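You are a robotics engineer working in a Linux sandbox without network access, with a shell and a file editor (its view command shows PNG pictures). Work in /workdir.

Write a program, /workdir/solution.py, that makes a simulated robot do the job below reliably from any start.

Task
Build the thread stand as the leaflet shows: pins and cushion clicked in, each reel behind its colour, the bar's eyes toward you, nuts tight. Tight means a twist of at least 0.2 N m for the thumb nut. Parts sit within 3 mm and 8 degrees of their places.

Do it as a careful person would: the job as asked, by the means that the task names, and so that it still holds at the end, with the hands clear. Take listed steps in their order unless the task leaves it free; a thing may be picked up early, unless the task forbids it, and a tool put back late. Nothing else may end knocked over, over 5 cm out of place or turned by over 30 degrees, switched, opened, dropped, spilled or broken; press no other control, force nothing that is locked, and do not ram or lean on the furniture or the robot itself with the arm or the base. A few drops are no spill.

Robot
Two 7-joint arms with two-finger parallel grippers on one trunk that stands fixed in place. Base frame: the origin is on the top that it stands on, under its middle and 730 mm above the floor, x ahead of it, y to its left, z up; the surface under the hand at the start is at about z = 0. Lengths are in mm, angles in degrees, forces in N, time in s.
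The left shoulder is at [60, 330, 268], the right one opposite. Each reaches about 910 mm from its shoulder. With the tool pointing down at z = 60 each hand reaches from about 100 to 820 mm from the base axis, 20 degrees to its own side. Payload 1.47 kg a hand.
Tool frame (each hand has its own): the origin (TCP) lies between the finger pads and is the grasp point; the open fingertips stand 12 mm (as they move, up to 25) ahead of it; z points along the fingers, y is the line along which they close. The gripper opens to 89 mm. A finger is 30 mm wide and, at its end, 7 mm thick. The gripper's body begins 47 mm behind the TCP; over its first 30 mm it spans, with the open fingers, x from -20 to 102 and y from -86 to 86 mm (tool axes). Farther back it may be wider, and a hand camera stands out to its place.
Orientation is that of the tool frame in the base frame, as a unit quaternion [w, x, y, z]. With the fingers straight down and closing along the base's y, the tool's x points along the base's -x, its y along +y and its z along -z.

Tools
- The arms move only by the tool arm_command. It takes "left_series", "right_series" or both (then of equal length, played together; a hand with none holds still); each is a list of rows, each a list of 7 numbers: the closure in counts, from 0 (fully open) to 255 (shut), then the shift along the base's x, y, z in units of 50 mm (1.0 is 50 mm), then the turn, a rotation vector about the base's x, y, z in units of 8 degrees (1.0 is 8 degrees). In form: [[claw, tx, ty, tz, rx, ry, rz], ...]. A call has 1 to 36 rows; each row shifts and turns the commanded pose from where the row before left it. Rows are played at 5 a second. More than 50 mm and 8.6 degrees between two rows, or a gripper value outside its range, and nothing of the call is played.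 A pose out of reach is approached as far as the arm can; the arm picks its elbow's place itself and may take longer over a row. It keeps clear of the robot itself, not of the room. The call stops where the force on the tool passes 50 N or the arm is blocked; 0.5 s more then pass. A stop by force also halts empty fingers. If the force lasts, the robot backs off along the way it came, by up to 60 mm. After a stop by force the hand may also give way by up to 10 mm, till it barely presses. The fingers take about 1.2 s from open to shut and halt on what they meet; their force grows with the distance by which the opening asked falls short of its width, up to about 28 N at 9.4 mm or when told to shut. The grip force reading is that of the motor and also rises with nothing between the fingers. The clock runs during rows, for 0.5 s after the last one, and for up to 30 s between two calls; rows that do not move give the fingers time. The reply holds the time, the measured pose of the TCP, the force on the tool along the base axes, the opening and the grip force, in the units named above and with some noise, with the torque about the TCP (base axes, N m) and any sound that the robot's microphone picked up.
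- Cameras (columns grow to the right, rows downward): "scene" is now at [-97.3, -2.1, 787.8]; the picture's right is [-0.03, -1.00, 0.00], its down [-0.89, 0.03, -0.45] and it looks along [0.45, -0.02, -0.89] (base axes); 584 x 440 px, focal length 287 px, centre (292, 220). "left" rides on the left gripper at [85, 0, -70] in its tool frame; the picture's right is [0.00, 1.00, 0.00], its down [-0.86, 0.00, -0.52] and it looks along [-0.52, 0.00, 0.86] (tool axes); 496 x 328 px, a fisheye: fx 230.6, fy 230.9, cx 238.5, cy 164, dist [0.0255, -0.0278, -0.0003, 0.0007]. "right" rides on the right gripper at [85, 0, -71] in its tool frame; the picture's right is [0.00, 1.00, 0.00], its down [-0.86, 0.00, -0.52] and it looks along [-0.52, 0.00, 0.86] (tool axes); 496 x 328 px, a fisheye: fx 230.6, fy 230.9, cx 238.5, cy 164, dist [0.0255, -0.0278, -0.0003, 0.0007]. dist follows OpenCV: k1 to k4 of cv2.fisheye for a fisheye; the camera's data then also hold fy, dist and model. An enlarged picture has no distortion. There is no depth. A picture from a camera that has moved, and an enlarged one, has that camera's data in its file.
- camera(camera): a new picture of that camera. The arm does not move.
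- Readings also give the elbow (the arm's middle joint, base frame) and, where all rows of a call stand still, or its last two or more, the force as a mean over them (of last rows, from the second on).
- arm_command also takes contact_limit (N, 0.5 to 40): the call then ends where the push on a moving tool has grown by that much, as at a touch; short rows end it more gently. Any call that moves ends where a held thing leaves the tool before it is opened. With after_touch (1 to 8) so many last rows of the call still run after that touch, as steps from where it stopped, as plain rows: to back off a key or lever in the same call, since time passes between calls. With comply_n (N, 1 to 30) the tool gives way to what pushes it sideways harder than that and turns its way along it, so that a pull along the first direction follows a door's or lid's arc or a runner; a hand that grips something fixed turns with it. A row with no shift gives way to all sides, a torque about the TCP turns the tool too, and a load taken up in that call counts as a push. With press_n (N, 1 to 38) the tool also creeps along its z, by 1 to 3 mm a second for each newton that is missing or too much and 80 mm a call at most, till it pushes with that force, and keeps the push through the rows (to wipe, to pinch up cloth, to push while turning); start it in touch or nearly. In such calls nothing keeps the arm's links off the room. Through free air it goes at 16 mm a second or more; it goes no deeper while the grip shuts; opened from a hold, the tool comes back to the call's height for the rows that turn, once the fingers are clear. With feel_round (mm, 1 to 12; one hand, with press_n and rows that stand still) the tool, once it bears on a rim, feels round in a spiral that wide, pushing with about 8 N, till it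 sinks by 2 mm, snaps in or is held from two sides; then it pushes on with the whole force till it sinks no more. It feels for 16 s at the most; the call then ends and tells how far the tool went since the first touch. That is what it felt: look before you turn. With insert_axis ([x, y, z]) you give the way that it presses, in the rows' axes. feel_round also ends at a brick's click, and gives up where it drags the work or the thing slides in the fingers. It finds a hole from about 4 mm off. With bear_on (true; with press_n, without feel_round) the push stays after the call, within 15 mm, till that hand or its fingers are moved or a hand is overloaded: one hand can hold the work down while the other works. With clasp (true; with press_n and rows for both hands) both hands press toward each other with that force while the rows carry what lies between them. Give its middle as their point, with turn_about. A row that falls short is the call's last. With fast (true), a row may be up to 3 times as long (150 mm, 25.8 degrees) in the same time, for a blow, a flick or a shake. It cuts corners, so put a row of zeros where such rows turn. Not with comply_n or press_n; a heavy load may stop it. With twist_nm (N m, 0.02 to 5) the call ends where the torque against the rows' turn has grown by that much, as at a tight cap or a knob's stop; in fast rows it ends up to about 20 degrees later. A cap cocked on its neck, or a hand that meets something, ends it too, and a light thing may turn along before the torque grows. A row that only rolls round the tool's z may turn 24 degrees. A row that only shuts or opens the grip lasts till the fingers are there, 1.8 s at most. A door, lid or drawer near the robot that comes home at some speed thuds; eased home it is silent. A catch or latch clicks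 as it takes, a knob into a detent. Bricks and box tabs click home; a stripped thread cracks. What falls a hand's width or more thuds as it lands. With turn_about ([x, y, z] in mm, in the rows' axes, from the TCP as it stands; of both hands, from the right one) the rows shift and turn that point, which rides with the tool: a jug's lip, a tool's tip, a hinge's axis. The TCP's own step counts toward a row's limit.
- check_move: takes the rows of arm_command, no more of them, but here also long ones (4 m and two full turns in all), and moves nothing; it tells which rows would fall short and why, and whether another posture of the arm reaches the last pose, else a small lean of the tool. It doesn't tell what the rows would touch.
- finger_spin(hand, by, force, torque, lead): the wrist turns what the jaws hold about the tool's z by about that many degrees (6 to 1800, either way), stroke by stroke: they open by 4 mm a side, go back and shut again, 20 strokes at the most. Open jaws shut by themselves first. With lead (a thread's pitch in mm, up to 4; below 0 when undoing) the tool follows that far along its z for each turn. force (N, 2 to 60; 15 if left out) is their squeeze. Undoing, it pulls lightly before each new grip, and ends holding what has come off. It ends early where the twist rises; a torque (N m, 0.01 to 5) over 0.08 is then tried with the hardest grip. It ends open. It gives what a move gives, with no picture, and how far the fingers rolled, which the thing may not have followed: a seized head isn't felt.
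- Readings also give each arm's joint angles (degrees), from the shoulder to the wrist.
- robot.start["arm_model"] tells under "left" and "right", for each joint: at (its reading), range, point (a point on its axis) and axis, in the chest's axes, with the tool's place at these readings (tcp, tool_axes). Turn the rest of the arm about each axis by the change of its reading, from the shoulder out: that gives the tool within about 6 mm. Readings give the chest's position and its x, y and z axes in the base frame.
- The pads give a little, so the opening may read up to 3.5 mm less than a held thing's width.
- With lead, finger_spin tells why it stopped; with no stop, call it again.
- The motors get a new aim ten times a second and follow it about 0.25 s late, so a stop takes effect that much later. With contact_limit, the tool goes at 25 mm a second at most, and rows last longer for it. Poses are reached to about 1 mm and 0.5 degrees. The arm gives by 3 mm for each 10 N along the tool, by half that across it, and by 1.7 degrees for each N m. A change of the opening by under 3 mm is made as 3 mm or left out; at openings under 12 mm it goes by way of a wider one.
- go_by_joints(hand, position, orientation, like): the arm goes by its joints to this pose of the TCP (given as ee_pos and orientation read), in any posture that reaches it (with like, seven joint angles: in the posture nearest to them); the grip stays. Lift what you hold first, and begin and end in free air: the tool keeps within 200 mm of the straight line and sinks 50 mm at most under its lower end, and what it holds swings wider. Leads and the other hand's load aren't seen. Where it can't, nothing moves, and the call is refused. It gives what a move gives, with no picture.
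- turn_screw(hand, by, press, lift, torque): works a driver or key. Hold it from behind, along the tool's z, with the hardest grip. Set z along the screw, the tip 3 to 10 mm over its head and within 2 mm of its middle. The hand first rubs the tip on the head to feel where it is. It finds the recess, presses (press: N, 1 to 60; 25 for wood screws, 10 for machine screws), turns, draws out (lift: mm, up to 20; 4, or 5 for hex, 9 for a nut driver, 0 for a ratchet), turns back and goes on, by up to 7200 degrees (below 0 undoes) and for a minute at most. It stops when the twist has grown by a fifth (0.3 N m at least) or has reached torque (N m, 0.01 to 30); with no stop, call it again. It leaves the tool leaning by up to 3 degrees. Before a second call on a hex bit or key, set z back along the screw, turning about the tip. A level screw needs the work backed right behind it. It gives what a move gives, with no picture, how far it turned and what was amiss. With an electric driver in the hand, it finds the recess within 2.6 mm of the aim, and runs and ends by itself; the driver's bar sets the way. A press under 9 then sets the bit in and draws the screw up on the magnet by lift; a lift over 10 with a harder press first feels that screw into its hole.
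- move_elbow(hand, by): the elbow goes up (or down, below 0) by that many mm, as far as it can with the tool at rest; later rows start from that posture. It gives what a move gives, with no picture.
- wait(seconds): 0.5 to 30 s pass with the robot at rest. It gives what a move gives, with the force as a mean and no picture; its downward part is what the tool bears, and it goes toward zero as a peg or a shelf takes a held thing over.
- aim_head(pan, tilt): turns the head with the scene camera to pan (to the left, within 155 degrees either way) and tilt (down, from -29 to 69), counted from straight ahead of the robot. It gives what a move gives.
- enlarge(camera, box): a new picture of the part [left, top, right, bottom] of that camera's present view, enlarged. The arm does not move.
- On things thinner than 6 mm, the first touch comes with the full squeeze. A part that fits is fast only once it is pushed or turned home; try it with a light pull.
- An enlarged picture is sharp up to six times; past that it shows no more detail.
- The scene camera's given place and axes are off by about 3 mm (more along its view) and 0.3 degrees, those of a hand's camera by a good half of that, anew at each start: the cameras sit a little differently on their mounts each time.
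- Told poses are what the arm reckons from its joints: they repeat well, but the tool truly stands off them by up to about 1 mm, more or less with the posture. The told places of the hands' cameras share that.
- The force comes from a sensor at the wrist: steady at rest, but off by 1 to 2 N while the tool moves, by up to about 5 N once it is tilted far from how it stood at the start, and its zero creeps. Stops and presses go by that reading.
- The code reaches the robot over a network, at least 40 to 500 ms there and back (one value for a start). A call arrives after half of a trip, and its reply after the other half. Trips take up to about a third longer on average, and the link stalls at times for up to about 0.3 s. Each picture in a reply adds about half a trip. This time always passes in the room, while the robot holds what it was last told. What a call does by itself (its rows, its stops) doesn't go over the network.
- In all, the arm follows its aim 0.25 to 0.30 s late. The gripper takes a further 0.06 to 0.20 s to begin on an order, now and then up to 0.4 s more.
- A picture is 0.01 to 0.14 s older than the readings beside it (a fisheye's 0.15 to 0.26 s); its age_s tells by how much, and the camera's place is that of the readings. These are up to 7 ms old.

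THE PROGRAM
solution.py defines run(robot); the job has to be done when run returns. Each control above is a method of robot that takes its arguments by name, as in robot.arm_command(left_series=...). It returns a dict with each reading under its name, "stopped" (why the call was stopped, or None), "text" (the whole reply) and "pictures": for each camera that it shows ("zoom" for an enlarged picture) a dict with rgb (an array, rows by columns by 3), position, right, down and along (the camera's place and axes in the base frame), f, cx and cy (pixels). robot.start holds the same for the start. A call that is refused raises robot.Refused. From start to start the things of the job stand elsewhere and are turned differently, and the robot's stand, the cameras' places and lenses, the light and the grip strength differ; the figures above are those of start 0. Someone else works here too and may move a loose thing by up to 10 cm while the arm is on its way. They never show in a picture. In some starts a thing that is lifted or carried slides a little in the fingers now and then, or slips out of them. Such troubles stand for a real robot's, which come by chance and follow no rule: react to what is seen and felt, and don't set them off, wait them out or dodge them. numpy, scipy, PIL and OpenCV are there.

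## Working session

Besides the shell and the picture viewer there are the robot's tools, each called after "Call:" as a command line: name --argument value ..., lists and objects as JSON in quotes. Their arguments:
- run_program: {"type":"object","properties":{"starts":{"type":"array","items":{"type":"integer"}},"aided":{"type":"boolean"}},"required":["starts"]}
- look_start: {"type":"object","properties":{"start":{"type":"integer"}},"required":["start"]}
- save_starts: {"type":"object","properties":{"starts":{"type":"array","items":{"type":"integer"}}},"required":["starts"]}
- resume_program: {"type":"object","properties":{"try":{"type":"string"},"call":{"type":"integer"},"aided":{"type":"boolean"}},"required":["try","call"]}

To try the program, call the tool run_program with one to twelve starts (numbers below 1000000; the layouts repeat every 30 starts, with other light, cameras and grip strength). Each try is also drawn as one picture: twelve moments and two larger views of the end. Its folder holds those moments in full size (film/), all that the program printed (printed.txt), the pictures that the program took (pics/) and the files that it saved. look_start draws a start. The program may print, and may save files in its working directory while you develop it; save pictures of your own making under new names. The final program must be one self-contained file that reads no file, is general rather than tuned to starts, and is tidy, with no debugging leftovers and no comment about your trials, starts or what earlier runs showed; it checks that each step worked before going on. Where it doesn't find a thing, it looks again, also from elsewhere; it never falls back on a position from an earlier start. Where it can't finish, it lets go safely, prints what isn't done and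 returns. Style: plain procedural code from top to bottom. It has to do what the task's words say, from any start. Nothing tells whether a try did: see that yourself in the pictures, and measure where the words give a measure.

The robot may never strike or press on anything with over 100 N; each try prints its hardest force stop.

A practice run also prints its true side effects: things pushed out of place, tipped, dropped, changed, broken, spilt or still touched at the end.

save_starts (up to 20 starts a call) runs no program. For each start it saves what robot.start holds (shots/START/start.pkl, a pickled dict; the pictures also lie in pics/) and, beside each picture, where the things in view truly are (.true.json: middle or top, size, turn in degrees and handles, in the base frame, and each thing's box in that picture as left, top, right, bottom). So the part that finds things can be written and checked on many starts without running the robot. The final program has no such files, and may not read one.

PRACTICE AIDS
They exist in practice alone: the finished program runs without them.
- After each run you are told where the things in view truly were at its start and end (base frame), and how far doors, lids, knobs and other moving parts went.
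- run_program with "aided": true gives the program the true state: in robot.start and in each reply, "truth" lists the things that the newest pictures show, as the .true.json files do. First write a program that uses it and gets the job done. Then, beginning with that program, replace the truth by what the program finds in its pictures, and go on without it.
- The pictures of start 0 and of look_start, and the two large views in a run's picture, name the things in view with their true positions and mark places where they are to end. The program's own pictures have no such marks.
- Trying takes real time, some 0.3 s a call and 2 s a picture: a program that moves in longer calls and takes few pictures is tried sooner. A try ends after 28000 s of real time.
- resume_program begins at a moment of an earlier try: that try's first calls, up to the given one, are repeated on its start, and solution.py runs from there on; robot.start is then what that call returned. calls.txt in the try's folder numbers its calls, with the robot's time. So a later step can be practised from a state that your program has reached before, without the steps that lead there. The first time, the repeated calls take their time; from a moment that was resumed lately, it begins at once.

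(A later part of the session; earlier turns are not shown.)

```bash
cd /workdir; cat src/g_hand.py src/h_run.py
```

```text
# ---------------------------------------------------------------- room for the hand

def obstacles(without=None):
    """Points on the robot's own columns, on the base, on the parts that sit on it and on the loose parts."""
    place, rot = state['base']
    return np.vstack([ring(radius, (x, y, z), 12)[:, :3] for x, y, radius in COLUMNS for z in range(20, 400, 40)]
                     + [surface('base', place, rot)]
                     + [surface(seat['kind'], on_base(seat['at']), rot) for seat in seats if seat['done']]
                     + [surface(thing['kind'], thing['place'], thing['rot']) for thing in things if thing is not without])


def clearance(points, place, rot, gap):
    """How far these points stay from the fingers, their brackets, the gripper's body, the camera and the wrist."""
    x, y, z = ((points - place) @ rot).T
    boxes = [(-15, 15, gap / 2 + 7, TIP), (-15, 15, gap / 2 + 17, TIP - 22),
             (-20, 20, max(50, gap / 2 + 42), TIP - 59), (-20, 102, 50, -47), (-55, 102, 60, -90)]
    return min(np.max([back - x, x - front, np.abs(y) - side, z - end], axis=0).min() for back, front, side, end in boxes)


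def roomiest(hand, poses, gap, points):
    """Of these poses (place, yaw, lean), the one that leaves most room on the way down and suits the arm best."""
    def merit(pose):
        place, yaw, lean = pose
        rot = tool_rot(yaw, lean)
        roll = wrist_strain(hand, place, yaw)
        cramped = max(0, FOLDED - 8 - np.linalg.norm(from_shoulder(hand, place - WRIST * rot[:, 2])))
        balked = sum(max(0, 1 - abs(wrap(2 * (yaw - other))) / 90) + (abs(wrap(yaw - other)) < 40) for other in state['balked'])
        room = min(clearance(points, place + up * UP, rot, gap) for up in (0, 25, 50))
        return min(room, 9) - 0.01 * roll - 0.5 * max(roll - 135, 0) - 0.2 * abs(lean) - cramped - 5 * balked

    return max(poses, key=merit)


# ---------------------------------------------------------------- taking a part

def holds(hand, width=None):
    """Whether the shut fingers have something between them, and of this width if one is given."""
    return aims[hand]['claw'] == 255 and finger_gap(hand) > 2.5 and (width is None or abs(finger_gap(hand) - width + 1) < 3.2)


def slant_for(thing):
    """The angle between a part's top and the palm at which it is taken: 0, 90 or 180."""
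    return int(np.digitize(-thing['rot'][2, 2], [-0.64, 0.7])) * 90


def by_foot(thing):
    """Whether a part is taken by its foot: if that points up, or if it lies where there is room for it."""
    return slant_for(thing) == 180 or slant_for(thing) == 90 and np.linalg.norm(thing['place'] - on_base(LAY_BY)) < 40


def grip_pose(hand, thing, yaw):
    """The pose that takes an upright part with this yaw; near the shoulder it leans, so that the arm can fold to it."""
    way = from_shoulder(hand, thing['place'])
    outward = np.cos(np.radians(yaw + 180 - heading(way)))
    lean = float(np.clip(-max(0, FOLDED - np.linalg.norm(way)) / 4.6 / outward, -23, 8))
    tips = thing['place'] + (PARTS[thing['kind']]['grip'] - TIP) * UP
    return tips - tool_rot(yaw, lean) @ [-0.3 * lean, 0, TIP], yaw, lean


def fallen_grip(thing, yaw):
    """The pose that takes a fallen part with this yaw; each failed grip on a lying part shifts the next along it."""
    kind, axis, slant = thing['kind'], thing['rot'][:, 2], slant_for(thing)
    toward = tool_rot(yaw)[:, 0] @ axis
    lean = float(np.clip(np.copysign(slant, toward) - np.degrees(np.arctan2(toward, axis[2])), -20, 20))
    if slant != 90:
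        along = FALLS[kind]['foot'] if slant else PARTS[kind]['grip'] - TIP
    else:
        along = FALLS[kind]['foot'] - 15 if by_foot(thing) else (0, 0.5, -0.2)[len(state['balked']) % 3] * PARTS[kind]['half']
    return thing['place'] + along * axis - (TIP - 7 * (slant == 90)) * tool_rot(yaw, lean)[:, 2], yaw, lean


def best_grip(hand, thing):
    """The roomiest grip with no neighbour before the camera; for the bar, one that suits the wrist at both ends of the way."""
    kind, axis = thing['kind'], thing['rot'][:, 2]
    if kind == 'bar':
        ends = (thing['place'], heading(thing['rot'][:, 0])), (state['base'][0], heading(state['base'][1][:, 0]))
        flip = min((0, 180), key=lambda flip: max(wrist_strain(hand, place, yaw + flip) for place, yaw in ends))
        return grip_pose(hand, thing, ends[0][1] + flip)
    ways = [thing['place'] - other['place'] for other in things if other is not thing]
    yaws = [yaw for yaw in range(0, 360, 6) if all(abs(wrap(yaw - heading(way))) > 9 for way in ways if np.linalg.norm(way) < 60)]
    if upright(thing):
        poses = [grip_pose(hand, thing, yaw) for yaw in yaws]
    else:
        poses = [fallen_grip(thing, yaw) for yaw in (yaws if axis[2] < -0.999 else (heading(axis), heading(-axis)))]
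    return roomiest(hand, poses, PARTS[kind]['opening'], obstacles(thing))


def look_closely(hand, thing):
    """Hover over a part and find it in the hand's camera. The pose that takes it, or None if it is not there."""
    kind, part = thing['kind'], PARTS[thing['kind']]
    for _ in range(4):
        place, yaw, lean = best_grip(hand, thing)
        found = {'score': 0}
        if travel(hand, place + (part['half'] + TIP - part['grip'] + (65 if kind == 'bar' else 22)) * UP, yaw, lean):
            span = 115 * thing['rot'][:, 0] if kind == 'bar' else (0.6 if upright(thing) else 1) * part['half'] * thing['rot'][:, 2]
            found = fit_any_way(look(hand, [thing['place'] - span, thing['place'] + span], 36), thing)
        if found['score'] < 0.4:
            state['balked'].append(yaw)
            state['missed'].append(thing['place'])
            return None
        moved = np.linalg.norm((found['place'] - thing['place'])[:2])
        thing.update(place=found['place'], rot=found['rot'])
        pose = grip_pose(hand, thing, yaw) if upright(thing) and kind != 'bar' else best_grip(hand, thing)
        if moved < 8 and abs(wrap(pose[1] - yaw)) < 20:
            return pose
    return None


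def take(hand, thing):
    """Shut the fingers on a part. True if they hold it."""
    kind, part = thing['kind'], PARTS[thing['kind']]
    set_gap(part['opening'], hand)
    pose = look_closely(hand, thing)
    if pose is None:
        return False
    state['touched'].add(kind)
    state['balked'].append(pose[1])
    move(hand, pose[0] + (part['half'] + TIP - part['grip'] + 10) * UP, *pose[1:])
    settle(hand)
    if not move(hand, pose[0], contact_limit=4):
        if tool_pose(hand)[0][2] > pose[0][2] + 6.5:
            return False
        move(hand, aims[hand]['place'] + UP)
    set_gap(0, hand)
    place, rot = tool_pose(hand)
    state['held'] = (thing['place'] - place) @ rot * [1, 0, 1], rot.T @ thing['rot']
    state['taken'] = place, *pose[1:]
    if holds(hand, (FALLS if by_foot(thing) else PARTS)[kind]['width']):
        return True
    if not holds(hand):
        state['missed'].append(thing['place'])
    set_gap(part['opening'], hand)
    return False


def lift(hand, thing):
    """Lift a part that was taken, unless it is caught on something. True if it came."""
    if move(hand, aims[hand]['place'] + 14 * UP, contact_limit=8) and holds(hand):
        things[:] = [other for other in things if other is not thing]
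        return True
    set_gap(PARTS[thing['kind']]['opening'], hand)
    return False


def put_back(hand, kind):
    """Set a held part down where it was taken; if the arm does not get there, lower it where it is."""
    place, yaw, lean = state['taken']
    if not any(travel(hand, place + 40 * UP, yaw, lean) for _ in range(2)):
        place = np.array([*aims[hand]['place'][:2], TIP])
    move(hand, place - 2 * UP, contact_limit=3)
    set_gap(PARTS[kind]['opening'], hand)


def held_slant():
    """How far the held part's top is turned from the palm toward the camera."""
    axis = state['held'][1][:, 2]
    return float(np.degrees(np.arctan2(axis[0], -axis[2])))


def lay_by(hand, thing):
    """Lay a part that was taken lying on the clear table before the base. True if it lies there."""
    part, (offset, turn) = PARTS[thing['kind']], state['held']
    middle, lean = on_base(LAY_BY) + part['width'] / 2 * UP, held_slant() - np.copysign(90, held_slant())
    state['balked'] = []
    poses = [(middle - tool_rot(yaw, lean) @ offset, yaw, lean) for yaw in range(0, 360, 6)]
    place, yaw, lean = roomiest(hand, poses, part['opening'], obstacles())
    if not (travel(hand, place + 30 * UP, yaw, lean) and holds(hand)):
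        return False
    move(hand, place - 3 * UP, step=8, contact_limit=2)
    set_gap(part['opening'], hand)
    thing.update(place=middle, rot=tool_rot(yaw, lean) @ turn)
    return True


def hand_over(giver, taker, kind):
    """Pass a part that is held by its foot to the other hand, which takes it by its top. True if that hand has it."""
    part, (offset, turn), slant = PARTS[kind], state['held'], held_slant()
    yaw = np.copysign(90, slant) * SIDE[giver]
    giving, taking = tool_rot(yaw, slant / 2), tool_rot(yaw, -slant / 2)
    fingers = (np.array([(x, 0, z) for x in (-15, 15) for z in np.arange(TIP, -20, -1)]) - offset) @ giving.T @ taking
    depth = max(part['grip'], TIP + 2.5 - fingers[np.abs(fingers[:, 0]) < 19, 2].min(initial=TIP))
    set_gap(part['opening'], taker)
    if (travel(giver, MEETING - giving @ offset, yaw, slant / 2) and holds(giver)
            and swing(taker, MEETING - (depth + 70) * taking[:, 2], yaw, -slant / 2)):
        move(taker, MEETING - (depth + part['half'] + 12) * taking[:, 2])
        settle(giver)
        settle(taker)
        move(taker, MEETING - depth * taking[:, 2], step=4, contact_limit=3)
        set_gap(0, taker)
        if holds(taker):
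            place, rot = tool_pose(taker)
            state['held'] = (MEETING - place) @ rot * [1, 0, 1], rot.T @ giving @ turn
            set_gap(part['opening'], giver)
            move(giver, aims[giver]['place'] - 70 * giving[:, 2])
            park(giver, out=90)
            return holds(taker)
        set_gap(part['opening'], taker)
        move(taker, aims[taker]['place'] - 70 * taking[:, 2])
    park(taker, out=90)
    return False


def set_right(hand, thing):
    """Lift a part that was taken and, if it had fallen, get hold of its top. The hand that then has it, or None."""
    lifted = lift(hand, thing)
    if lifted and slant_for(thing) and not by_foot(thing):
        lifted = lay_by(hand, thing) and take(hand, thing) and lift(hand, thing)
    if lifted and not slant_for(thing):
        return hand
    if lifted and by_foot(thing) and hand_over(hand, OTHER[hand], thing['kind']):
        return OTHER[hand]
    return None


# ---------------------------------------------------------------- placing a part

def held_in(pic, kind, offset, turn):
    """The likeliest pose of a held part in its hand's picture, if it may have slid down and tilted between the pads."""
    place, rot, _ = pic['fingers']
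    guesses = []
    for tilt in (0, -5, 5, -11, 11, -18, 18):
        tilted = rot @ spin([0, tilt, 0]) @ turn
        for z in np.arange(max(offset[2] - 24, PARTS[kind]['grip'] - 12), TIP + PARTS[kind]['half'] - 6, 4):
            places = place + np.array([(x, 0, z + dz) for x in np.arange(-10, 10, 0.5) for dz in np.arange(0, 4, 0.5)]) @ rot.T
            scores = scan(pic, kind, tilted, places, 0.5)
            guesses.append((scores.max() - 0.003 * abs(tilt), places[scores.argmax()], tilted))
    fits = [fit(pic, kind, *guess[1:], [2, 0.2, 2, 0, 2, 0], rot, (10, 6, 4, 3, 2))
            for guess in sorted(guesses, key=lambda guess: -guess[0])[:6]]
    return max(fits, key=lambda found: found['score'] - 0.012 * abs((found['place'] - place) @ rot[:, 0] - offset[0])
               - 0.003 * np.linalg.norm(turn_between(rot @ turn, found['rot'])))


def measure_held(hand, kind):
    """Find how the part sits between the fingers. It is taken to have slid or tilted only where the picture shows it."""
    place, rot = tool_pose(hand)
    offset, turn = state['held']
    half = PARTS[kind]['half']
    ends = [(-115, 0, 0), (90, 0, 0)] if kind == 'bar' else [(0, 0, -half), (0, 0, 0.7 * half)]
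    pic = dict(look(hand, place + (offset + np.array(ends) @ turn.T) @ rot.T, 28), holding=True)
    stayed = fit(pic, kind, place + rot @ offset, rot @ turn, [1, 0.2, 1, 0, 0.2, 0.3 * (kind == 'bar')], rot, (16, 10, 6, 4, 3, 2))
    moved = held_in(pic, kind, offset, turn)
    best = moved if moved['score'] > max(0.42, stayed['score'] + 0.07) else stayed
    if best['score'] > 0.36:
        state['held'] = (best['place'] - place) @ rot, rot.T @ best['rot']
    return best['score'] > 0.36


def measure_base(hand, seat):
    """Find the base in the hand's camera, about where it was; the bar hides much of it. True if it shows there."""
    hidden = seat['kind'] in ('bar', 'nut')
    found = base_in(look(hand, on_base(np.vstack([CORNERS * [0.8, 1, 1], seat['at']])), 10), [3, 3, 0 if hidden else 1, 0, 0, 1])
    if found['score'] < (0.35 if hidden else 0.5) or abs(found['place'][2]) > 2.5:
        return False
    state['base'] = found['place'], found['rot']
    return True


def seated_pose(kind, middle, yaw):
    """The pose with about this yaw that puts the held part upright with its middle there."""
    offset, turn = state['held']
    lean = float(np.clip(held_slant(), -30, 30))
    if kind == 'bar':
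        yaw += wrap(heading(state['base'][1][:, 0]) - heading(tool_rot(yaw, lean) @ turn[:, 0]))
    half = PARTS[kind]['half']
    return middle - half * UP - tool_rot(yaw, lean) @ (offset - half * turn[:, 2]), yaw, lean


def bring(hand, seat):
    """Carry the held part over its seat. True if it is there."""
    kind, part, middle = seat['kind'], PARTS[seat['kind']], on_base(seat['at'])
    points = obstacles()
    points = points[np.linalg.norm((points - middle)[:, :2], axis=1) > 10]
    place, yaw, lean = roomiest(hand, [seated_pose(kind, middle, yaw) for yaw in range(0, 360, 6)], part['opening'], points)
    if not travel(hand, place + (part['entry'] + 28) * UP, yaw, lean):
        state['balked'].append(yaw)
        return False
    return holds(hand)


def press(hand, force, rows=3, **feeling):
    """Press straight down, if asked after feeling round for the hole."""
    call('arm_command', **{hand + '_series': still(hand, rows)}, press_n=force, insert_axis=[0, 0, -1], **feeling)
    take_aim(hand)


def off_seat(hand, seat):
    """The way from the seat to the held part's middle."""
    place, rot = tool_pose(hand)
    return place + rot @ state['held'][0] - on_base(seat['at'])


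def lower(hand, seat):
    """Line the part up and lower it to its seat, slowly where it enters. True unless it met something too early."""
    kind, entry = seat['kind'], PARTS[seat['kind']]['entry']
    measure_held(hand, kind)
    place, yaw, lean = seated_pose(kind, on_base(seat['at']), aims[hand]['yaw'])
    if move(hand, place + (entry + 4) * UP, yaw, lean, contact_limit=4):
        settle(hand)
        play({hand: rows_to(hand, place + (entry - 5) * UP, step=1.2) + rows_to(hand, place - 3 * UP)}, contact_limit=3)
    short = off_seat(hand, seat)[2]
    if short > entry + 3.5:
        offset, turn = state['held']
        state['held'] = offset + [0, 0, min(short - entry, TIP + PARTS[kind]['half'] - 3 - offset[2])], turn
    return short <= entry + 3.5 and holds(hand)


def insert(hand, seat):
    """Press the part into its seat; one that should click and does not is set straight and pressed again. True if it is in."""
    kind, entry = seat['kind'], PARTS[seat['kind']]['entry']
    if kind not in ('pin', 'cushion'):
        if off_seat(hand, seat)[2] > (entry - 2.2 if kind == 'nut' else 2.5):
            press(hand, 10, feel_round=4)
        return off_seat(hand, seat)[2] < entry - 2.2
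    straight = aims[hand]['place']
    press(hand, 28, feel_round=4)
    if state['clicked'] or not measure_held(hand, kind):
        return state['clicked']
    off, tilt = off_seat(hand, seat), tool_pose(hand)[1] @ state['held'][1]
    if off[2] > 6 or np.linalg.norm(off[:2]) > 4 or tilt[2, 2] < np.cos(np.radians(7)):
        return False
    move(hand, [*straight[:2], aims[hand]['place'][2]], step=1)
    press(hand, 30, rows=10)
    return True


def press_home(hand, seat):
    """Press a part that stands in its seat home with the shut fingers. True if it clicked or is as low as it belongs."""
    part = PARTS[seat['kind']]
    top = on_base(seat['at']) + (part['half'] + TIP) * UP
    move(hand, top + (part['entry'] + 6) * UP, lean=0.0)
    set_gap(0, hand)
    move(hand, top - 3 * UP, step=2, contact_limit=3)
    press(hand, 30, rows=10)
    home = state['clicked'] or tool_pose(hand)[0][2] < top[2] + 1
    move(hand, top + (part['entry'] + 9) * UP)
    set_gap(part['opening'], hand)
    return home


def screw_down(hand):
    """Turn the nut till it is tight. True if the twist has risen to what was asked."""
    for _ in range(7):
        stopped = call('finger_spin', hand=hand, by=1800, force=20, torque=0.3, lead=1.0)['stopped']
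        if stopped:
            break
    aims[hand]['claw'] = closure(finger_gap(hand))
    take_aim(hand)
    return 'torque asked' in str(stopped)


def sits(seat, camera):
    """Whether a camera shows the part home in its seat."""
    found = part_in(seat, camera)
    return found is not None and np.linalg.norm(found['place'] - on_base(seat['at'])) < 3


def finish_seat(hand, seat):
    """Make a part that has entered its seat fast and let go. True if it has clicked, or is seen to sit."""
    kind, part = seat['kind'], PARTS[seat['kind']]
    fast = kind != 'nut' or screw_down(hand)
    set_gap(part['opening'], hand)
    rise(hand, seat['at'][2] + part['half'] + TIP + 20)
    if kind in ('pin', 'cushion'):
        return state['clicked'] or press_home(hand, seat)
    if fast and sits(seat, hand):
        return True
    if kind == 'bar':
        press_home(hand, seat)
    return fast and find_base(table_pictures()) and sits(seat, 'scene')


def place_part(hand, seat):
    """Put the held part in its seat; where the hand does not see the base, the head looks for it. True if it sits."""
    state['balked'], base_known = [], False
    for _ in range(8):
        if bring(hand, seat):
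            if not (measure_base(hand, seat) or base_known):
                base_known = find_base(table_pictures())
            elif lower(hand, seat) and insert(hand, seat):
                return finish_seat(hand, seat)
        if not holds(hand):
            break
    return False
# ---------------------------------------------------------------- the job

def fill(seat):
    """Fetch the part for a seat and put it there; after any trouble, look over the table and at the seat. True if it sits."""
    state.update(seat=seat, balked=[], missed=[])
    taken = False
    for attempt in range(10):
        if (attempt or part_for(seat) is None) and not survey(seat):
            continue
        entered = part_in(seat, 'scene') if taken else None
        thing = entered or part_for(seat)
        if thing is None:
            state['missed'].clear()
            continue
        hand = 'left' if thing['place'][1] > 0 else 'right'
        park(OTHER[hand], out=90)
        state['clicked'] = False
        taken = take(hand, thing)
        if taken and entered and insert(hand, seat):
            if finish_seat(hand, seat):
                return True
        elif taken:
            holder = set_right(hand, thing)
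            if holder and place_part(holder, seat):
                return True
        for hand in filter(holds, SIDE):
            put_back(hand, seat['kind'])
    return False


def run(robot):
    state.clear()
    state.update(robot=robot, reading=robot.start, clicked=False, spots=[], touched=set())
    things.clear()
    seats[:] = [{'kind': kind, 'at': at, 'done': False} for kind, part in PARTS.items() for at in part['seats']]
    for hand in SIDE:
        aims[hand] = {'claw': 0.0}
        take_aim(hand)
    note_cameras()
    if unfold_arms() and prepare_base():
        for seat in seats:
            seat['done'] = fill(seat)
            if not seat['done']:
                break
    park(*SIDE)
    missing = [seat['kind'] for seat in seats if not seat['done']]
    print('Not done: ' + ', '.join(missing) if missing else 'The thread stand is built.')
```

```bash
cd /workdir; cat src/e_base.py; cat dev/e30.py dev/mkp.sh dev/mk.sh dev/wrap.py dev/trace.py dev/dv.py dev/t57.py dev/v.sh
```

```text
# ---------------------------------------------------------------- the base

def table_pictures():
    """The table in three enlargements of the scene camera, with the hands aside."""
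    park(*SIDE)
    return [look('scene', [(x, y + dy, 0) for x in (110, 580) for dy in (-220, 220)], 0) for y in (340, 0, -340)]


def find_base(pics):
    """Find the base anywhere on the table by its row of dots. True if it was found."""
    best = best_of(fit(pic, 'base', place, rot, [3, 3, 0.3, 0, 0, 3])
                   for pic in pics for place, rot in search_by_marks(pic, 'base', 0, 'dot', DOTS, 2))
    if best['score'] > 0.35:
        state['base'] = best['place'], best['rot']
    return best['score'] > 0.35


def base_in(pic, slack):
    """The best fit of the base in a picture, about where it was last seen."""
    place, rot = state['base']
    guesses = [(place, rot)] + search(pic, 'base', [(0, rot)], place[:2] - 18, place[:2] + 18, 1.5, 2)
    return best_of(fit(pic, 'base', *guess, slack, reaches=(8, 5, 3, 2)) for guess in guesses)


def free_room(pics):
    """A grid on the table, and how far each of its points is from the edges that things other than the base make."""
    grid = np.stack(np.meshgrid(np.arange(0.0, 600, 2), np.arange(-500.0, 500, 2), [0.0]), -1)[:, :, 0]
    taken = np.zeros(grid.shape[:2], bool)
    for pic in pics:
        xx, yy, _ = gradients(pic, 1.0)
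        edges = (xx + yy > 0.5).astype(np.uint8)
        hull = cv2.convexHull(project(pic, on_base(np.vstack([CORNERS, CORNERS * [1, 1, 0]]))).astype(np.int32))
        cv2.fillConvexPoly(edges, hull, 0)
        cv2.polylines(edges, [hull], True, 0, 30)
        for foot in on_base(POST_FEET):
            cv2.line(edges, *project(pic, foot + [[0, 0, 0], [0, 0, 115]]).astype(int).tolist(), 0, 30)
        taken |= sample(edges, project(pic, grid)) > 0
    taken[grid[..., 0] < 160] = False
    return grid, 2 * cv2.distanceTransform((~taken).astype(np.uint8), cv2.DIST_L2, 5)


def turning_spot(pics):
    """A spot near the robot where the base has room to turn, and far enough from both shoulders for the arms."""
    grid, room = free_room(pics)
    cramped = np.maximum(FOLDED + 125 - np.hypot(grid[..., 0] - 60, 330 - np.abs(grid[..., 1])), 0)
    merit = np.minimum(room, 170) - 0.1 * np.linalg.norm(grid - [240, 0, 0], axis=2) - 0.7 * cramped
    merit[(grid[..., 0] < 240) | (np.linalg.norm(grid - state['base'][0], axis=2) > 160)] = -1000
    return grid[np.unravel_index(merit.argmax(), merit.shape)]


def slide_base(spot, angle):
    """Take the base by its posts with both hands, slide it to the spot and turn it there.

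    The fingers close across the base, and the farther hand leans back to keep its forearm off the wall cabinet.
    """
    place, rot = state['base']
    posts = dict(zip(SIDE, sorted((POST_FEET + 76 * UP) @ rot.T, key=lambda post: -(spin(angle / 2 * UP) @ post)[1])))
    near, far = sorted(SIDE, key=lambda hand: (spin(angle / 2 * UP) @ posts[hand])[0])
    yaw = heading(posts[near] - posts[far])
    set_gap(45, *SIDE)
    if (all(travel(hand, place + posts[hand] + 75 * UP, yaw, 15.0 * (hand == far)) for hand in (near, far))
            and play({hand: rows_to(hand, place + posts[hand]) for hand in SIDE}, contact_limit=6)):
        set_gap(0, *SIDE)
        if all(9 < finger_gap(hand) < 16 for hand in SIDE):
            count = int(np.linalg.norm(spot - place) / 8) + 1
            series = {hand: rows_to(hand, spot + posts[hand], count=count) for hand in SIDE}
            for share in np.linspace(0, angle, int(abs(angle) / 4) + 2)[1:]:
                for hand in SIDE:
                    series[hand] += rows_to(hand, spot + spin(share * UP) @ posts[hand], yaw + share, count=1)
            play(series)
        set_gap(45, *SIDE)
    play({hand: rows_to(hand, [*aims[hand]['place'][:2], TRAVEL]) for hand in SIDE})
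    park(far, near)


def face_base():
    """Turn the base on the table till its dots face the robot, a quarter turn at a time. True if they do."""
    for _ in range(7):
        pics = table_pictures()
        if not find_base(pics):
            continue
        angle = wrap(-heading(state['base'][1][:, 1]))
        if abs(angle) < 10:
            return True
        slide_base(turning_spot(pics), angle if abs(angle) < 100 else angle - np.sign(angle) * 90)
    return False


def learn_mount(name, pics, leeway, base_leeway):
    """Fit how a camera sits on its mount, together with the base's pose, to its pictures. True if they agree."""
    place, rot = state['base']
    views = [(pic, base_in(pic, [5, 5, 3, 0.5, 0.5, 1])) for pic in pics]
    views = [(pic, edge_matches(pic, 'base', found['place'], found['rot'], 2)) for pic, found in views if found['score'] > 0.45]

    def base_pose(values):
        return np.array([*(place[:2] + values[6:8]), 0]), spin(values[8] * UP) @ rot

    def misfit(values):
        return np.concatenate([edge_misfit(corrected(pic, values[:6]), *base_pose(values), matches)
                               for pic, matches in views] + [values / [*leeway, *base_leeway]])

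    values = least_squares(misfit, least_squares(misfit, np.zeros(9)).x, loss='soft_l1').x
    if len(views) < 0.7 * len(pics) or np.abs(misfit(values)).mean() > 1 or np.abs(values[:6] / leeway).max() > 5:
        return False
    state['cameras'][name]['error'] = state['cameras'][name]['error'] + values[:6]
    state['base'] = base_pose(values)
    return True


def centre_on_fingers(hand):
    """Shift a hand's camera sideways so that the shut fingers show where they are."""
    set_gap(0, hand)
    place, rot = tool_pose(hand)
    pic = dict(look(hand, place + 5 * rot[:, 2], 35), fingers=None)
    found = best_of(fit(pic, 'fingers', place + y * rot[:, 1], rot, [0, 2, 0, 0, 0, 0], rot, (6, 3, 2)) for y in range(-2, 3))
    if found['score'] > 0.4:
        state['cameras'][hand]['error'][0] -= (found['place'] - place) @ rot[:, 1]


def calibrate(name):
    """Calibrate a camera on the base: a hand's with the hand turned several ways, the scene camera after those."""
    if name == 'scene':
        return learn_mount(name, [look(name, on_base(CORNERS), 60)], [3, 3, 6, 0.3, 0.3, 0.3], [0.1, 0.1, 0.05])
    pics = []
    for x, y, z, yaw in ((0, 10, 200, 10), (0, -25, 85, 0), (-20, -45, 185, 90), (0, -90, 185, 180), (20, -45, 185, 250)):
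        if travel(name, on_base((-SIDE[name] * x, y, z)), SIDE[name] * yaw + heading(state['base'][1][:, 1]), 0, 185):
            pics.append(look(name, on_base(np.vstack([DOTS[1:5], HOLES[1:5]])), 25))
    park(name)
    if len(pics) < 4 or not learn_mount(name, pics, [2, 2, 2, 0.2, 0.2, 0.2], [30, 30, 5]):
        return False
    centre_on_fingers(name)
    return True


def prepare_base():
    """Step 1: the base stands with its dots toward the robot, and the cameras agree on where it is."""
    waiting = ['left', 'right', 'scene']
    for _ in range(4):
        if not face_base():
            return False
        while waiting and calibrate(waiting[0]):
            waiting.pop(0)
        if not waiting:
            pic = look('scene', on_base(DOTS), 15)
            for seat, dot in zip([seat for seat in seats if seat['kind'] == 'reel'], DOTS):
                seat['tint'] = tint(pic, on_base(ring(3, dot)[:, :3]))
            return True
    return False




# ---- practice: only some seats, with made drops
_PLAN = PLAN_HERE
_fill0, _bring0 = fill, bring
_rng = np.random.default_rng(int(_tm.time() * 1000) % 100000)
def fill(seat):
    k = seats.index(seat) if False else [s is seat for s in seats].index(True)
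    if k not in _PLAN:
        return None
    _D['drop'] = _PLAN[k]
    return _fill0(seat)
def bring(hand, seat):
    if _D['drop']:
        _D['drop'] -= 1
        here = aims[hand]['place']; share = max(0, _rng.uniform(-0.8, 0.8))
        rise(hand, _rng.uniform(120, 205) if share == 0 else 205)
        if share: move(hand, [*(here + share * (on_base(seat['at']) - here))[:2], 205])
        set_gap(PARTS[seat['kind']]['opening'], hand); set_gap(0, hand)
        _log('    DROP', seat['kind'], tool_pose(hand)[0])
        return False
    return _bring0(hand, seat)
def _run0(robot):
    state.update(robot=robot, reading=robot.start, clicked=False, spots=[], touched=set())
    seats[:] = [{'kind': kind, 'at': at, 'done': False} for kind, part in PARTS.items() for at in part['seats']]
    for hand in SIDE:
        aims[hand] = {'claw': 0.0}; take_aim(hand)
    note_cameras()
    if unfold_arms() and prepare_base():
        for seat in seats:
            seat['done'] = bool(fill(seat))
    park(*SIDE)
#!/bin/bash
cd /workdir; sed "s/PLAN_HERE/$1/" dev/e30.py > /tmp/e30.py; dev/mk.sh dev/wrap.py dev/trace.py /tmp/e30.py
sed -i 's/for attempt in range(10)/for attempt in range(5)/' solution.py
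#!/bin/bash
# mk.sh [dev file ...] : sources + optional practice files
cd /workdir; cat src/[a-z]_*.py "$@" > solution.py; python -c "import ast;ast.parse(open('solution.py').read())"; python -m pyflakes solution.py 2>/dev/null | head; wc -l solution.py


# ================= practice wrapper (never part of the final program)
import pickle as _pk, time as _tm, traceback as _tb
np.set_printoptions(precision=1, suppress=True, linewidth=220)
_L = open('log.txt', 'w'); _D = {'n': 0, 'pics': 0, 'truth': None}
def _log(*a): print(*a, file=_L, flush=True)
def _truth(name): return [(np.array(t['centre'], float), t['yaw'], t['tilt']) for t in (_D['truth'] or []) if t['name'] == name]
_call0 = call
def call(control, **a):
    import inspect
    who = '<'.join(f.function for f in inspect.stack(0)[1:5] if f.function not in ('play', 'move', 'run', '_run0', 'look', '<module>', '_look0', '<genexpr>', 'swing', 'fill') and not f.function.startswith('_'))
    try: r = _call0(control, **a)
    except Exception as e:
        _log('REFUSED', control, who, e); raise
    _D['n'] += 1
    if r.get('truth') is not None: _D['truth'] = r['truth']['things'] if isinstance(r['truth'], dict) else r['truth']
    if control == 'enlarge' and 'table_pictures' in who and _D['truth']:
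        if _D.get('at') != r.get('time_s', state['reading']['time_s']) and _D['n'] - _D.get('nn', 0) > 1: _D['all'] = {}
        _D['nn'] = _D['n']
        for t in _D['truth']:
            L = _D['all'].setdefault(t['name'], [])
            if all(np.linalg.norm(c - t['centre']) > 5 for c, _, _ in L): L.append((np.array(t['centre'], float), t['yaw'], t['tilt']))
    hs = [h for h in SIDE if h + '_series' in a or a.get('hand') == h]
    ex = [l for l in r['text'].split('\n') if not l.startswith(('left_', 'right_', 'time_s', 'chest', 'head', 'left joints allow', 'right joints allow', 'stopped', 'truth', 'picture', 'hardest press', 'stops so far'))]
    s = f"{_D['n']:3d} {state['reading']['time_s']:6.1f} {control[:3]} {who}"
    if control == 'enlarge': s += f" {a['camera']} p{_D['pics']:03d}"; ex = []
    for h in hs:
        p, R = tool_pose(h); J = r[h + '_joint angles']
        s += f" | {h[0]} {p} d{p - aims[h].get('place', p)} y{wrap(heading(R[:, 1]) - 90):.0f} g{r[h + '_finger_gap']} F{np.array(r[h + '_contact_force'])} J3 {J[2]:.0f} J7 {J[6]:.0f} E{np.array(r[h + '_elbow']).round().astype(int)}"
    _log(s, (r.get('stopped') or '').split(';')[0].replace('the force on the tool changed by as much as was asked', 'touch')[:150], [e[:200] for e in ex] or '')
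    return r
_look0 = look
def look(name, points, margin):
    pic = _look0(name, points, margin); pic['id'] = _D['pics']
    _pk.dump(dict(pic, rgb=pic['rgb'].astype(np.uint8), fields={}, name=name, truth=_D['truth'], tcp={h: tool_pose(h) for h in SIDE}, gap={h: finger_gap(h) for h in SIDE}, base=state.get('base'), error=state['cameras'][name]['error']), open(f"p{_D['pics']:03d}.pkl", 'wb'))
    _D['pics'] += 1
    return pic
_run0 = run
def run(robot):
    t0 = _tm.time()
    _D['truth'] = robot.start.get('truth')
    try: _run0(robot)
    except Exception: _tb.print_exc(file=_L); _L.flush(); print('EXC', _tb.format_exc()[-120:])
    _log('real', _tm.time() - t0, 'cpu', _tm.process_time())


# ---- practice tracing
def _t(t): return f"{t['kind']} {t['place']} tilt {np.degrees(np.arccos(np.clip(t['rot'][2,2],-1,1))):.1f} yaw {heading(t['rot'][:,0] if t['rot'][2,2]>.85 else t['rot'][:,2]):.1f} sc {t['score']:.2f} m{t.get('merit',0):.2f} {'' if t.get('tint') is None else np.round(t["tint"].astype(float),2).tolist()}"
_NAME = {'pin': 'reel pin', 'reel': 'cotton reel', 'cushion': 'pin cushion', 'thimble': 'thimble', 'nut': 'thumb nut', 'bar': 'guide bar', 'base': 'thread stand base'}
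def _near(kind, p):
    T = _truth(_NAME[kind])
    return min(T, key=lambda t: np.linalg.norm(t[0] - p)) if T else None
def _wrapf(name, after):
    f = globals()[name]
    def _g(*a, **k):
        r = f(*a, **k)
        try: after(r, *a, **k)
        except Exception as e: _log('trace error', name, repr(e))
        return r
    globals()[name] = _g
_wrapf('fit_any_way', lambda r, pic, t, *a: _log('    near', _t(r), 'was', t['place'], f"{t['score']:.2f} tilt {np.degrees(np.arccos(np.clip(t['rot'][2,2],-1,1))):.0f}", 'T', _near(t['kind'], r['place'])))
_wrapf('base_in', lambda r, *a: _log('    base_in', r and _t(r), 'T', _truth(_NAME['base'])))
_wrapf('find_base', lambda r, *a: _log('    find_base', r, state.get('base', [0])[0], 'T', _truth(_NAME['base'])))
_wrapf('centre_on_fingers', lambda r, h: _log('    fingers', h, _t(_D['last']), state['cameras'][h]['error'][0].round(2)))
_wrapf('turning_spot', lambda r, *a: _log('    spot', r))
_wrapf('measure_base', lambda r, *a: r or _log('    base_in None'))
_wrapf('learn_mount', lambda r, n, *a: _log('    mount', n, r, state['cameras'][n]['error'].round(2).tolist(), state['base'][0]))
_wrapf('survey', lambda r, seat: [_log('    S', _t(t)) for t in things] + [_log('    SEEN', seat['kind'], [(t['place'].round().tolist(), round(float(np.degrees(np.arccos(np.clip(t['rot'][2, 2], -1, 1))))), round(t['merit'], 2)) for t in [part_for(seat)] if t], 'T', [(c.tolist(), y, t) for c, y, t in _D.get('all', {}).get(_NAME[seat['kind']], []) if t > 6 or seat['kind'] not in ('pin', 'reel')])])
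def _held(r, hand, kind):
    p, R = tool_pose(hand); o, T = state['held']
    _log('    held', r, kind, 'off', o, 'tilt', f"{np.degrees(np.arctan2(T[0, 2], -T[2, 2])):.1f}", f"lean {aims[hand]['lean']:.1f} sc {_D.get('best', 0):.2f}", 'Toff', (_near(kind, p + R @ o) or [p])[0] @ R - p @ R, 'Ttilt', (_near(kind, p + R @ o) or [0, 0, None])[2]); _D['best'] = 0
_wrapf('measure_held', _held)
def _fit(r, *a, **k):
    _D['last'] = r
    if r['kind'] != 'base' and len(a) > 5: _D['best'] = max(_D.get('best', 0), r['score'])
_wrapf('fit', _fit)
_wrapf('sits', lambda r, seat, cam: _log('    sits', r, cam))
_wrapf('part_in', lambda r, seat, cam: _log('    part_in', r is not None, _t(r or _D['last']), 'd', (r or _D['last'])['place'] - on_base(seat['at']), 'T', _near(seat['kind'], on_base(seat['at']))))
_wrapf('hand_over', lambda r, *a: _log('    hand_over', r, *a, state['held'][0], f'{held_slant():.1f}'))
_wrapf('lower', lambda r, hand, seat: r or _log('    insert False (lower)', f"short {off_seat(hand, seat)[2]:.1f}"))
_wrapf('lift', lambda r, *a: r or _log('    pick False (lift)'))
_wrapf('insert', lambda r, hand, seat: _log('    insert', r, seat['kind'], f"short {off_seat(hand, seat)[2]:.1f} click {state['clicked']}"))
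_wrapf('take', lambda r, hand, t: _log('    pick', r, t['kind']))
def _fill(r, seat):
    _log('=== fill', r, seat['kind'], seat['at'], 'call', _D['n'])
    _pk.dump(({k: v for k, v in state.items() if k not in ('robot', 'reading', 'first pictures')}, aims, things, [dict(s, done=s['done'] or (s is seat and r)) for s in seats], _D['n'], _D['pics']), open(f"state{_D['n']:04d}.pkl", 'wb'))
_wrapf('fill', _fill)
import sys,pickle,glob,time,numpy as np,cv2
for _f in sorted(glob.glob('/workdir/src/[a-z]_*.py')): exec(compile(open(_f).read(),_f,'exec'))
np.set_printoptions(precision=2,suppress=True,linewidth=170)
def conv(raw,c=None):
    A=np.array([raw['right'],raw['down'],raw['along']],float).T; e=np.array(raw['position'],float)
    if c is not None: e=e+A@c[:3]; A=A@spin(c[3:6])
    return dict(rgb=raw['rgb'].astype(np.float32),eye=e,axes=A,f=raw['f'],centre=np.array([raw['cx'],raw['cy']],float),fields={},fingers=None,camera='scene',tcp=raw.get('tcp'))
def load(n,c=None):
    p=pickle.load(open('/workdir/runs/'+n+'.pkl','rb'))
    if 'eye' not in p: return conv(p,c)
    p['rgb']=p['rgb'].astype(np.float32); n=p['name']; p.setdefault('camera',n); p.setdefault('fingers',(*p['tcp'][n],p['gap'][n]) if n in SIDE else None); return p
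def truth(pic,name): return [(np.array(t['centre'],float),t['yaw'],t['tilt']) for t in (pic['truth'] or []) if t['name']==name]
def draw(pic,items,scale=2,crop=True):
    im=cv2.resize(pic['rgb'][:,:,::-1].astype(np.uint8),None,fx=scale,fy=scale,interpolation=cv2.INTER_CUBIC); U=[]
    for t in items:
        u=project(pic,open_outline(pic,t['kind'],t['place'],t['rot'])[0])*scale; U.append(u)
        for a in u: cv2.circle(im,(int(a[0]),int(a[1])),1 if crop else 0,(255,255,0),-1)
    if crop and U:
        U=np.vstack(U); c=(U.min(0)+U.max(0))/2; w=min((U.max(0)-U.min(0)).max()/2*1.15+8,700)
        im=cv2.getRectSubPix(im,(int(2*w),int(2*w)),(int(c[0]),int(c[1])))
    return im
def mont(ims,name='o',cols=4,cell=450,texts=None):
    out=[]
    for i,im in enumerate(ims):
        s=cell/max(im.shape[:2]); im=cv2.resize(im,None,fx=s,fy=s,interpolation=cv2.INTER_AREA if s<1 else cv2.INTER_CUBIC)
        if texts: cv2.putText(im,texts[i],(3,13),0,0.45,(0,255,255),1)
        out.append(im)
    rows=[]
    for i in range(0,len(out),cols):
        H=max(m.shape[0] for m in out[i:i+cols]); row=np.zeros((H,cols*cell,3),np.uint8)
        for j,m in enumerate(out[i:i+cols]): row[:m.shape[0],j*cell:j*cell+m.shape[1]]=m
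        rows.append(row)
    cv2.imwrite('/workdir/pics/'+name+'.png',np.vstack(rows))
exec(open('/workdir/dev/dv.py').read())
ims=[]
for n in sys.argv[1:]:
    p=load(n); ims.append(p['rgb'][:,:,::-1].astype(np.uint8)); print(n,p['rgb'].shape)
mont(ims,cols=min(3,len(ims)),cell=600)
#!/bin/bash
# v.sh RUN FROMCALL TOCALL [width] : compact log by call numbers, without routine lines
f=$(ls -d /workdir/runs/$1)/log.txt
a=$(grep -nE "^ *$2 " $f | head -1 | cut -d: -f1); b=$(grep -nE "^ *$3 " $f | head -1 | cut -d: -f1); b=${b:-99999}
sed -n "$a,${b}p" $f | sed -E 's/ J3 [-0-9]+ J7 [-0-9]+ E\[[^]]*\]//g; s/array//g; s/ +/ /g; s/\[ /[/g; s/stopped in row [0-9]+ \((left|right) hand\): //g; s/<place_part//; s/<look_closely//; s/ d\[[^]]*\]//; s/ m0.00//; s/tilt 0.0 yaw 0.0 //; s/it sank and bears again, or is held from two sides/SANK/; s/the (right|left) tool went since the first touch/went/; s/^( ?[0-9]+) [0-9.]+ /\1 /; s/\.\,/,/g; s/\.\]/]/g' | grep -vE "set_gap.*\] $|rise<.*\] $|^ S |enl |go_ travel<.*\] $|settle<.*\] $|find_base|pick True|arm travel.*\] $|^ sits True" | cut -c1-${4:-170}
```

```bash
cd /workdir; for s in 1 3 5 9 13; do echo "#### $s"; grep -E "DROP|SEEN|===|hand_over [TF]" runs/026_start$s/log.txt | grep -v "^ *[0-9]" | sed -E 's/array//g; s/ +/ /g; s/\[ /[/g; s/\.0\b//g' | cut -c1-170 | awk '/=== fill True/{buf="";next} /=== fill False/{printf "%s%s\n", buf, $0; buf=""; next} {buf=buf $0 "\n"}'; done
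```

```text
#### 1
 SEEN pin [([453, -468, 41], 0, 0.32)] T [([296, -207, 5], -62, 93)]
 SEEN pin [([310, -207, 9], 93, np.float64(0.3))] T [([296, -207, 5], -62, 93)]
 SEEN pin [([434, -280, 39], 0, np.float64(0.41))] T [([296, -207, 5], -62, 93)]
 SEEN pin [([329, 505, 44], 0, np.float64(0.38))] T [([296, -207, 5], -62, 93)]
 SEEN pin [([455, 472, 41], 0, np.float64(0.32))] T [([296, -207, 5], -62, 93)]
=== fill False pin [107.5 -30. 42. ] call 346
 DROP reel [248.8 77.1 204.5]
 SEEN reel [([320, 121, 19], 90, 0.44)] T [([262, 123, 23], 17, 64), ([317, 121, 22], 175, 65)]
 SEEN reel [([265, 124, 19], 90, np.float64(0.41))] T [([262, 123, 23], 17, 64), ([317, 121, 22], 175, 65)]
 SEEN reel [([410, 260, 17], 90, np.float64(0.38))] T [([262, 123, 23], 17, 64), ([317, 121, 22], 175, 65)]
 SEEN reel [([290, -513, 28], 0, np.float64(0.32))] T [([262, 123, 23], 17, 64), ([317, 121, 22], 175, 65)]
=== fill False reel [-64.5 -30. 42. ] call 525
 DROP bar [331.3 -134.4 205.2]
 SEEN bar [([329, -109, 20], 0, 0.75)] T [([327, -105, 22], 13, 180)]
 SEEN bar [([329, -109, 20], 0, 0.7)] T [([327, -105, 22], 13, 180)]
 SEEN bar [([329, -109, 20], 0, 0.7)] T [([327, -105, 22], 13, 180)]
 SEEN bar [([329, -109, 20], 0, 0.7)] T [([327, -105, 22], 13, 180)]
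=== fill False bar [0. 42. 111.] call 760
#### 3
 SEEN pin [([259, -235, 9], 93, 0.41)] T [([272, -260, 19], -137, 107)]
 SEEN pin [([254, -234, 9], 93, 0.38)] T [([272, -260, 19], -137, 107)]
 SEEN pin [([285, -237, 9], 93, 0.36)] T [([273, -260, 19], -137, 107)]
 SEEN pin [([256, -234, 9], 93, np.float64(0.33))] T [([273, -260, 19], -137, 107)]
 SEEN pin [([296, -279, 7], 93, np.float64(0.42))] T [([273, -260, 19], -137, 107)]
=== fill False pin [107.5 -30. 42. ] call 333
 DROP reel [275.4 254.4 204.1]
 SEEN reel [([285, 196, 19], 90, 0.7)] T [([288, 197, 13], 66, 90)]
 SEEN reel [([285, 196, 19], 90, 0.7)] T [([288, 197, 13], 66, 90)]
 SEEN reel [([285, 196, 19], 90, 0.7)] T [([288, 197, 13], 66, 90)]
 SEEN reel [([285, 196, 19], 90, 0.7)] T [([288, 197, 13], 66, 90)]
=== fill False reel [-64.5 -30. 42. ] call 505
 DROP thimble [381.3 -318.6 159.7]
 SEEN thimble [([371, -356, 15], 180, 0.61)] T [([371, -358, 11], -74, 180)]
 hand_over False right left thimble [0.7 -0. 28.7] -179.9
 SEEN thimble [([371, -356, 15], 180, 0.6)] T [([371, -358, 11], -74, 180)]
 hand_over False right left thimble [-0.6 0. 29.3] -179.8
 SEEN thimble [([372, -356, 15], 180, 0.6)] T [([371, -358, 11], -74, 180)]
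 hand_over False right left thimble [0.2 0. 29. ] -179.7
 SEEN thimble [([372, -357, 15], 180, 0.6)] T [([371, -358, 11], -74, 180)]
 hand_over False right left thimble [-0.1 0. 28.8] 179.9
=== fill False thimble [45. 42. 27.] call 667
#### 5
 DROP reel [338.5 198.2 205. ]
 SEEN reel [([348, 237, 19], 90, 0.64)] T [([347, 237, 19], -15, 90)]
 SEEN reel [([348, 238, 19], 90, 0.65)] T [([347, 237, 19], -15, 90)]
 SEEN reel [([348, 238, 19], 90, 0.63)] T [([347, 237, 19], -15, 90)]
 SEEN reel [([348, 238, 19], 90, 0.63)] T [([347, 237, 19], -15, 90)]
=== fill False reel [-107.5 -30. 42. ] call 343
 DROP thimble [300.4 -193.5 204.8]
 SEEN thimble [([439, 515, 13], 91, 0.49)] T [([300, -197, 21], -3, 20)]
 SEEN thimble [([302, -194, 15], 0, np.float64(0.37))] T [([300, -197, 21], -3, 20)]
 SEEN thimble [([248, 514, 13], 91, np.float64(0.55))] T [([300, -197, 21], -3, 20)]
 SEEN thimble [([503, -475, 15], 0, np.float64(0.32))] T [([300, -197, 21], -3, 20)]
=== fill False thimble [45. 42. 27.] call 503
 DROP cushion [311. -29.5 205. ]
 SEEN cushion [([339, 243, 24], 95, 0.34)] T [([398, -33, 17], 175, 180)]
 SEEN cushion [] T [([398, -33, 17], 175, 180)]
 SEEN cushion [([339, 237, 24], 95, 0.4)] T [([398, -33, 17], 175, 180)]
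 SEEN cushion [] T [([398, -33, 17], 175, 180)]
=== fill False cushion [-40. 42. 27.] call 597
#### 9
 SEEN pin [([253, -517, 9], 93, 0.37)] T [([339, -60, 18], 158, 84)]
 SEEN pin [([334, -74, 9], 93, np.float64(0.3))] T [([339, -60, 18], 158, 84)]
 SEEN pin [([403, -515, 9], 93, np.float64(0.3))] T [([339, -60, 18], 158, 84)]
 SEEN pin [([297, -513, 39], 0, np.float64(0.37))] T [([339, -60, 18], 158, 84)]
 SEEN pin [] T [([339, -60, 18], 158, 84)]
=== fill False pin [107.5 -30. 42. ] call 319
 DROP cushion [375.4 41.2 205.1]
 SEEN cushion [([509, 146, 24], 95, 0.37)] T [([501, 144, 17], 87, 180)]
 SEEN cushion [] T [([501, 144, 17], 87, 180)]
 SEEN cushion [] T [([501, 144, 17], 87, 180)]
 SEEN cushion [] T [([501, 144, 17], 87, 180)]
=== fill False cushion [-40. 42. 27.] call 616
#### 13
 DROP cushion [324.3 -123.2 205. ]
 SEEN cushion [] T [([326, -123, 22], 0, 0)]
 SEEN cushion [] T [([326, -123, 22], 0, 0)]
 SEEN cushion [] T [([326, -123, 22], 0, 0)]
 SEEN cushion [] T [([326, -123, 22], 0, 0)]
=== fill False cushion [-40. 42. 27.] call 549
 DROP bar [337.5 -168.2 206. ]
 SEEN bar [([337, -174, 7], 0, 0.54)] T [([338, -178, 10], 0, 21)]
 SEEN bar [([338, -171, 7], 0, 0.56)] T [([338, -175, 10], -1, 22)]
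 SEEN bar [([338, -169, 7], 0, 0.52)] T [([339, -172, 10], -1, 22)]
 SEEN bar [([338, -166, 7], 0, 0.53)] T [([339, -170, 10], -2, 22)]
=== fill False bar [0. 42. 111.] call 680
 DROP nut [436.5 -250.7 204.8]
 SEEN nut [([418, -249, 14], 0, 0.83)] T []
 SEEN nut [([419, -249, 14], 0, 0.82)] T []
 SEEN nut [([419, -249, 14], 0, 0.81)] T []
 SEEN nut [([419, -249, 14], 0, 0.82)] T []
=== fill False nut [-115. 42. 125.] call 800
```

```bash
cd /workdir; dev/v.sh 026_start3 420 450 220; grep -nE "^ *(43[0-9]|44[0-9]) " runs/026_start3/log.txt | grep -E "N|stopp" | cut -c1-330 | head
```

```text
 near reel [287.2 197.4 13.7] tilt 90.3 yaw -23.4 sc 0.85 [0.53, 0.92] was [284.9 196.2 18.6] 0.74 tilt 90 T (([288, 197, 13]), 66.0, 90)
423 arm take | l [288.5 195.4 78.4] y156 g42.9 F[-12.2 -0.2 19. ] 
425 arm settle<take | l [289.7 195.7 77.8] y156 g42.9 F[-0.1 -0.6 -1. ] the force on the tool passed its limit at 59 N (the readings are from after the stop) 
426 arm take | l [289.8 195.5 78.4] y156 g42.9 F[-0.2 -0.5 -0.3] touch 
 pick False reel
 SEEN reel [([285.0, 196.0, 19.0], 90, 0.7)] T [([288.0, 197.0, 13.0], 66.0, 90)]
 near reel [287.2 197.4 13.8] tilt 90.3 yaw -23.5 sc 0.86 [0.55, 0.95] was [284.9 196.2 18.6] 0.74 tilt 90 T (([288, 197, 13]), 66.0, 90)
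450 arm take | l [286.7 196.6 79.8] y156 g42.9 F[1. -0.8 -0.4] the force on the tool passed its limit at 50 N (the readings are from after the stop) 
```

```bash
cd /workdir; dev/v.sh 026_start3 540 600 220;  ls runs/026_start3 | grep -v pkl; ls runs/026_start3/film
```

```text
 part_in False thimble [298.5 -6.3 34.8] tilt 0.0 yaw -88.5 sc 0.09 d [-0.1 1. 7.8] T (([371, -358, 11]), -74.0, 180)
 near thimble [371.3 -358. 11.8] tilt 180.0 yaw 14.0 sc 0.81 [0.01, 0.1] was [371.3 -356. 15. ] 0.65 tilt 180 T (([371, -358, 11]), -74.0, 180)
546 arm take | r [370.9 -358.1 63.4] y168 g28.0 F[0.1 0.4 0. ] 
547 arm take | r [370.4 -357.8 40.3] y168 g28.0 F[0.4 0.2 -0.3] 
549 arm lift | r [371.2 -358.1 54.3] y168 g17.9 F[0.4 0.1 -0.5] 
552 go_ travel<hand_over | r [418.9 -179.3 321.6] y88 g17.9 F[0.3 1.1 0.3] stopped (right hand): the arm was blocked (forearm on something outside) ['the right forearm leant on something, up to 61 N']
REFUSED go_by_joints travel<hand_over it found no way there; nothing moved
 hand_over False right left thimble [0.7 -0. 28.7] -179.9
556 arm put_back | r [370.6 -357.7 40.5] y168 g17.9 F[0.3 0.1 0.5] touch 
 SEEN thimble [([371.0, -356.0, 15.0], 180, 0.6)] T [([371.0, -358.0, 11.0], -74.0, 180)]
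 part_in False thimble [298.5 -6.8 34.7] tilt 0.0 yaw -88.5 sc 0.10 d [-0.1 0.5 7.7] T (([371, -358, 11]), -74.0, 180)
 near thimble [371.5 -358.2 11.5] tilt 180.0 yaw 166.0 sc 0.80 [0.03, 0.08] was [370.8 -356.4 15. ] 0.64 tilt 180 T (([371, -358, 11]), -74.0, 180)
582 arm take | r [371.8 -358.6 62.5] y120 g28.0 F[0.5 -0.1 -0.5] 
584 arm take | r [371.9 -358.5 40.6] y120 g28.0 F[0.4 0. -0.3] 
586 arm lift | r [371.4 -358.6 54.2] y120 g17.3 F[0.4 -0.2 -0.3] 
589 go_ travel<hand_over | r [422.7 -193.9 327.9] y82 g17.3 F[0.1 1.2 0.3] stopped (right hand): the arm was blocked (forearm on something outside) ['the right forearm leant on something, up to 60 N']
REFUSED go_by_joints travel<hand_over it found no way there; nothing moved
 hand_over False right left thimble [-0.6 0. 29.3] -179.8
593 arm put_back | r [372. -358.4 40.6] y120 g17.3 F[0.3 0. -0.2] touch 
calls.txt
film
film.png
log.txt
pics
printed.txt
solution.py
00_0s.png
01_54s.png
02_92s.png
03_183s.png
04_272s.png
05_433s.png
06_636s.png
07_1019s.png
08_1215s.png
09_1524s.png
10_1780s.png
11_2183s.png
```

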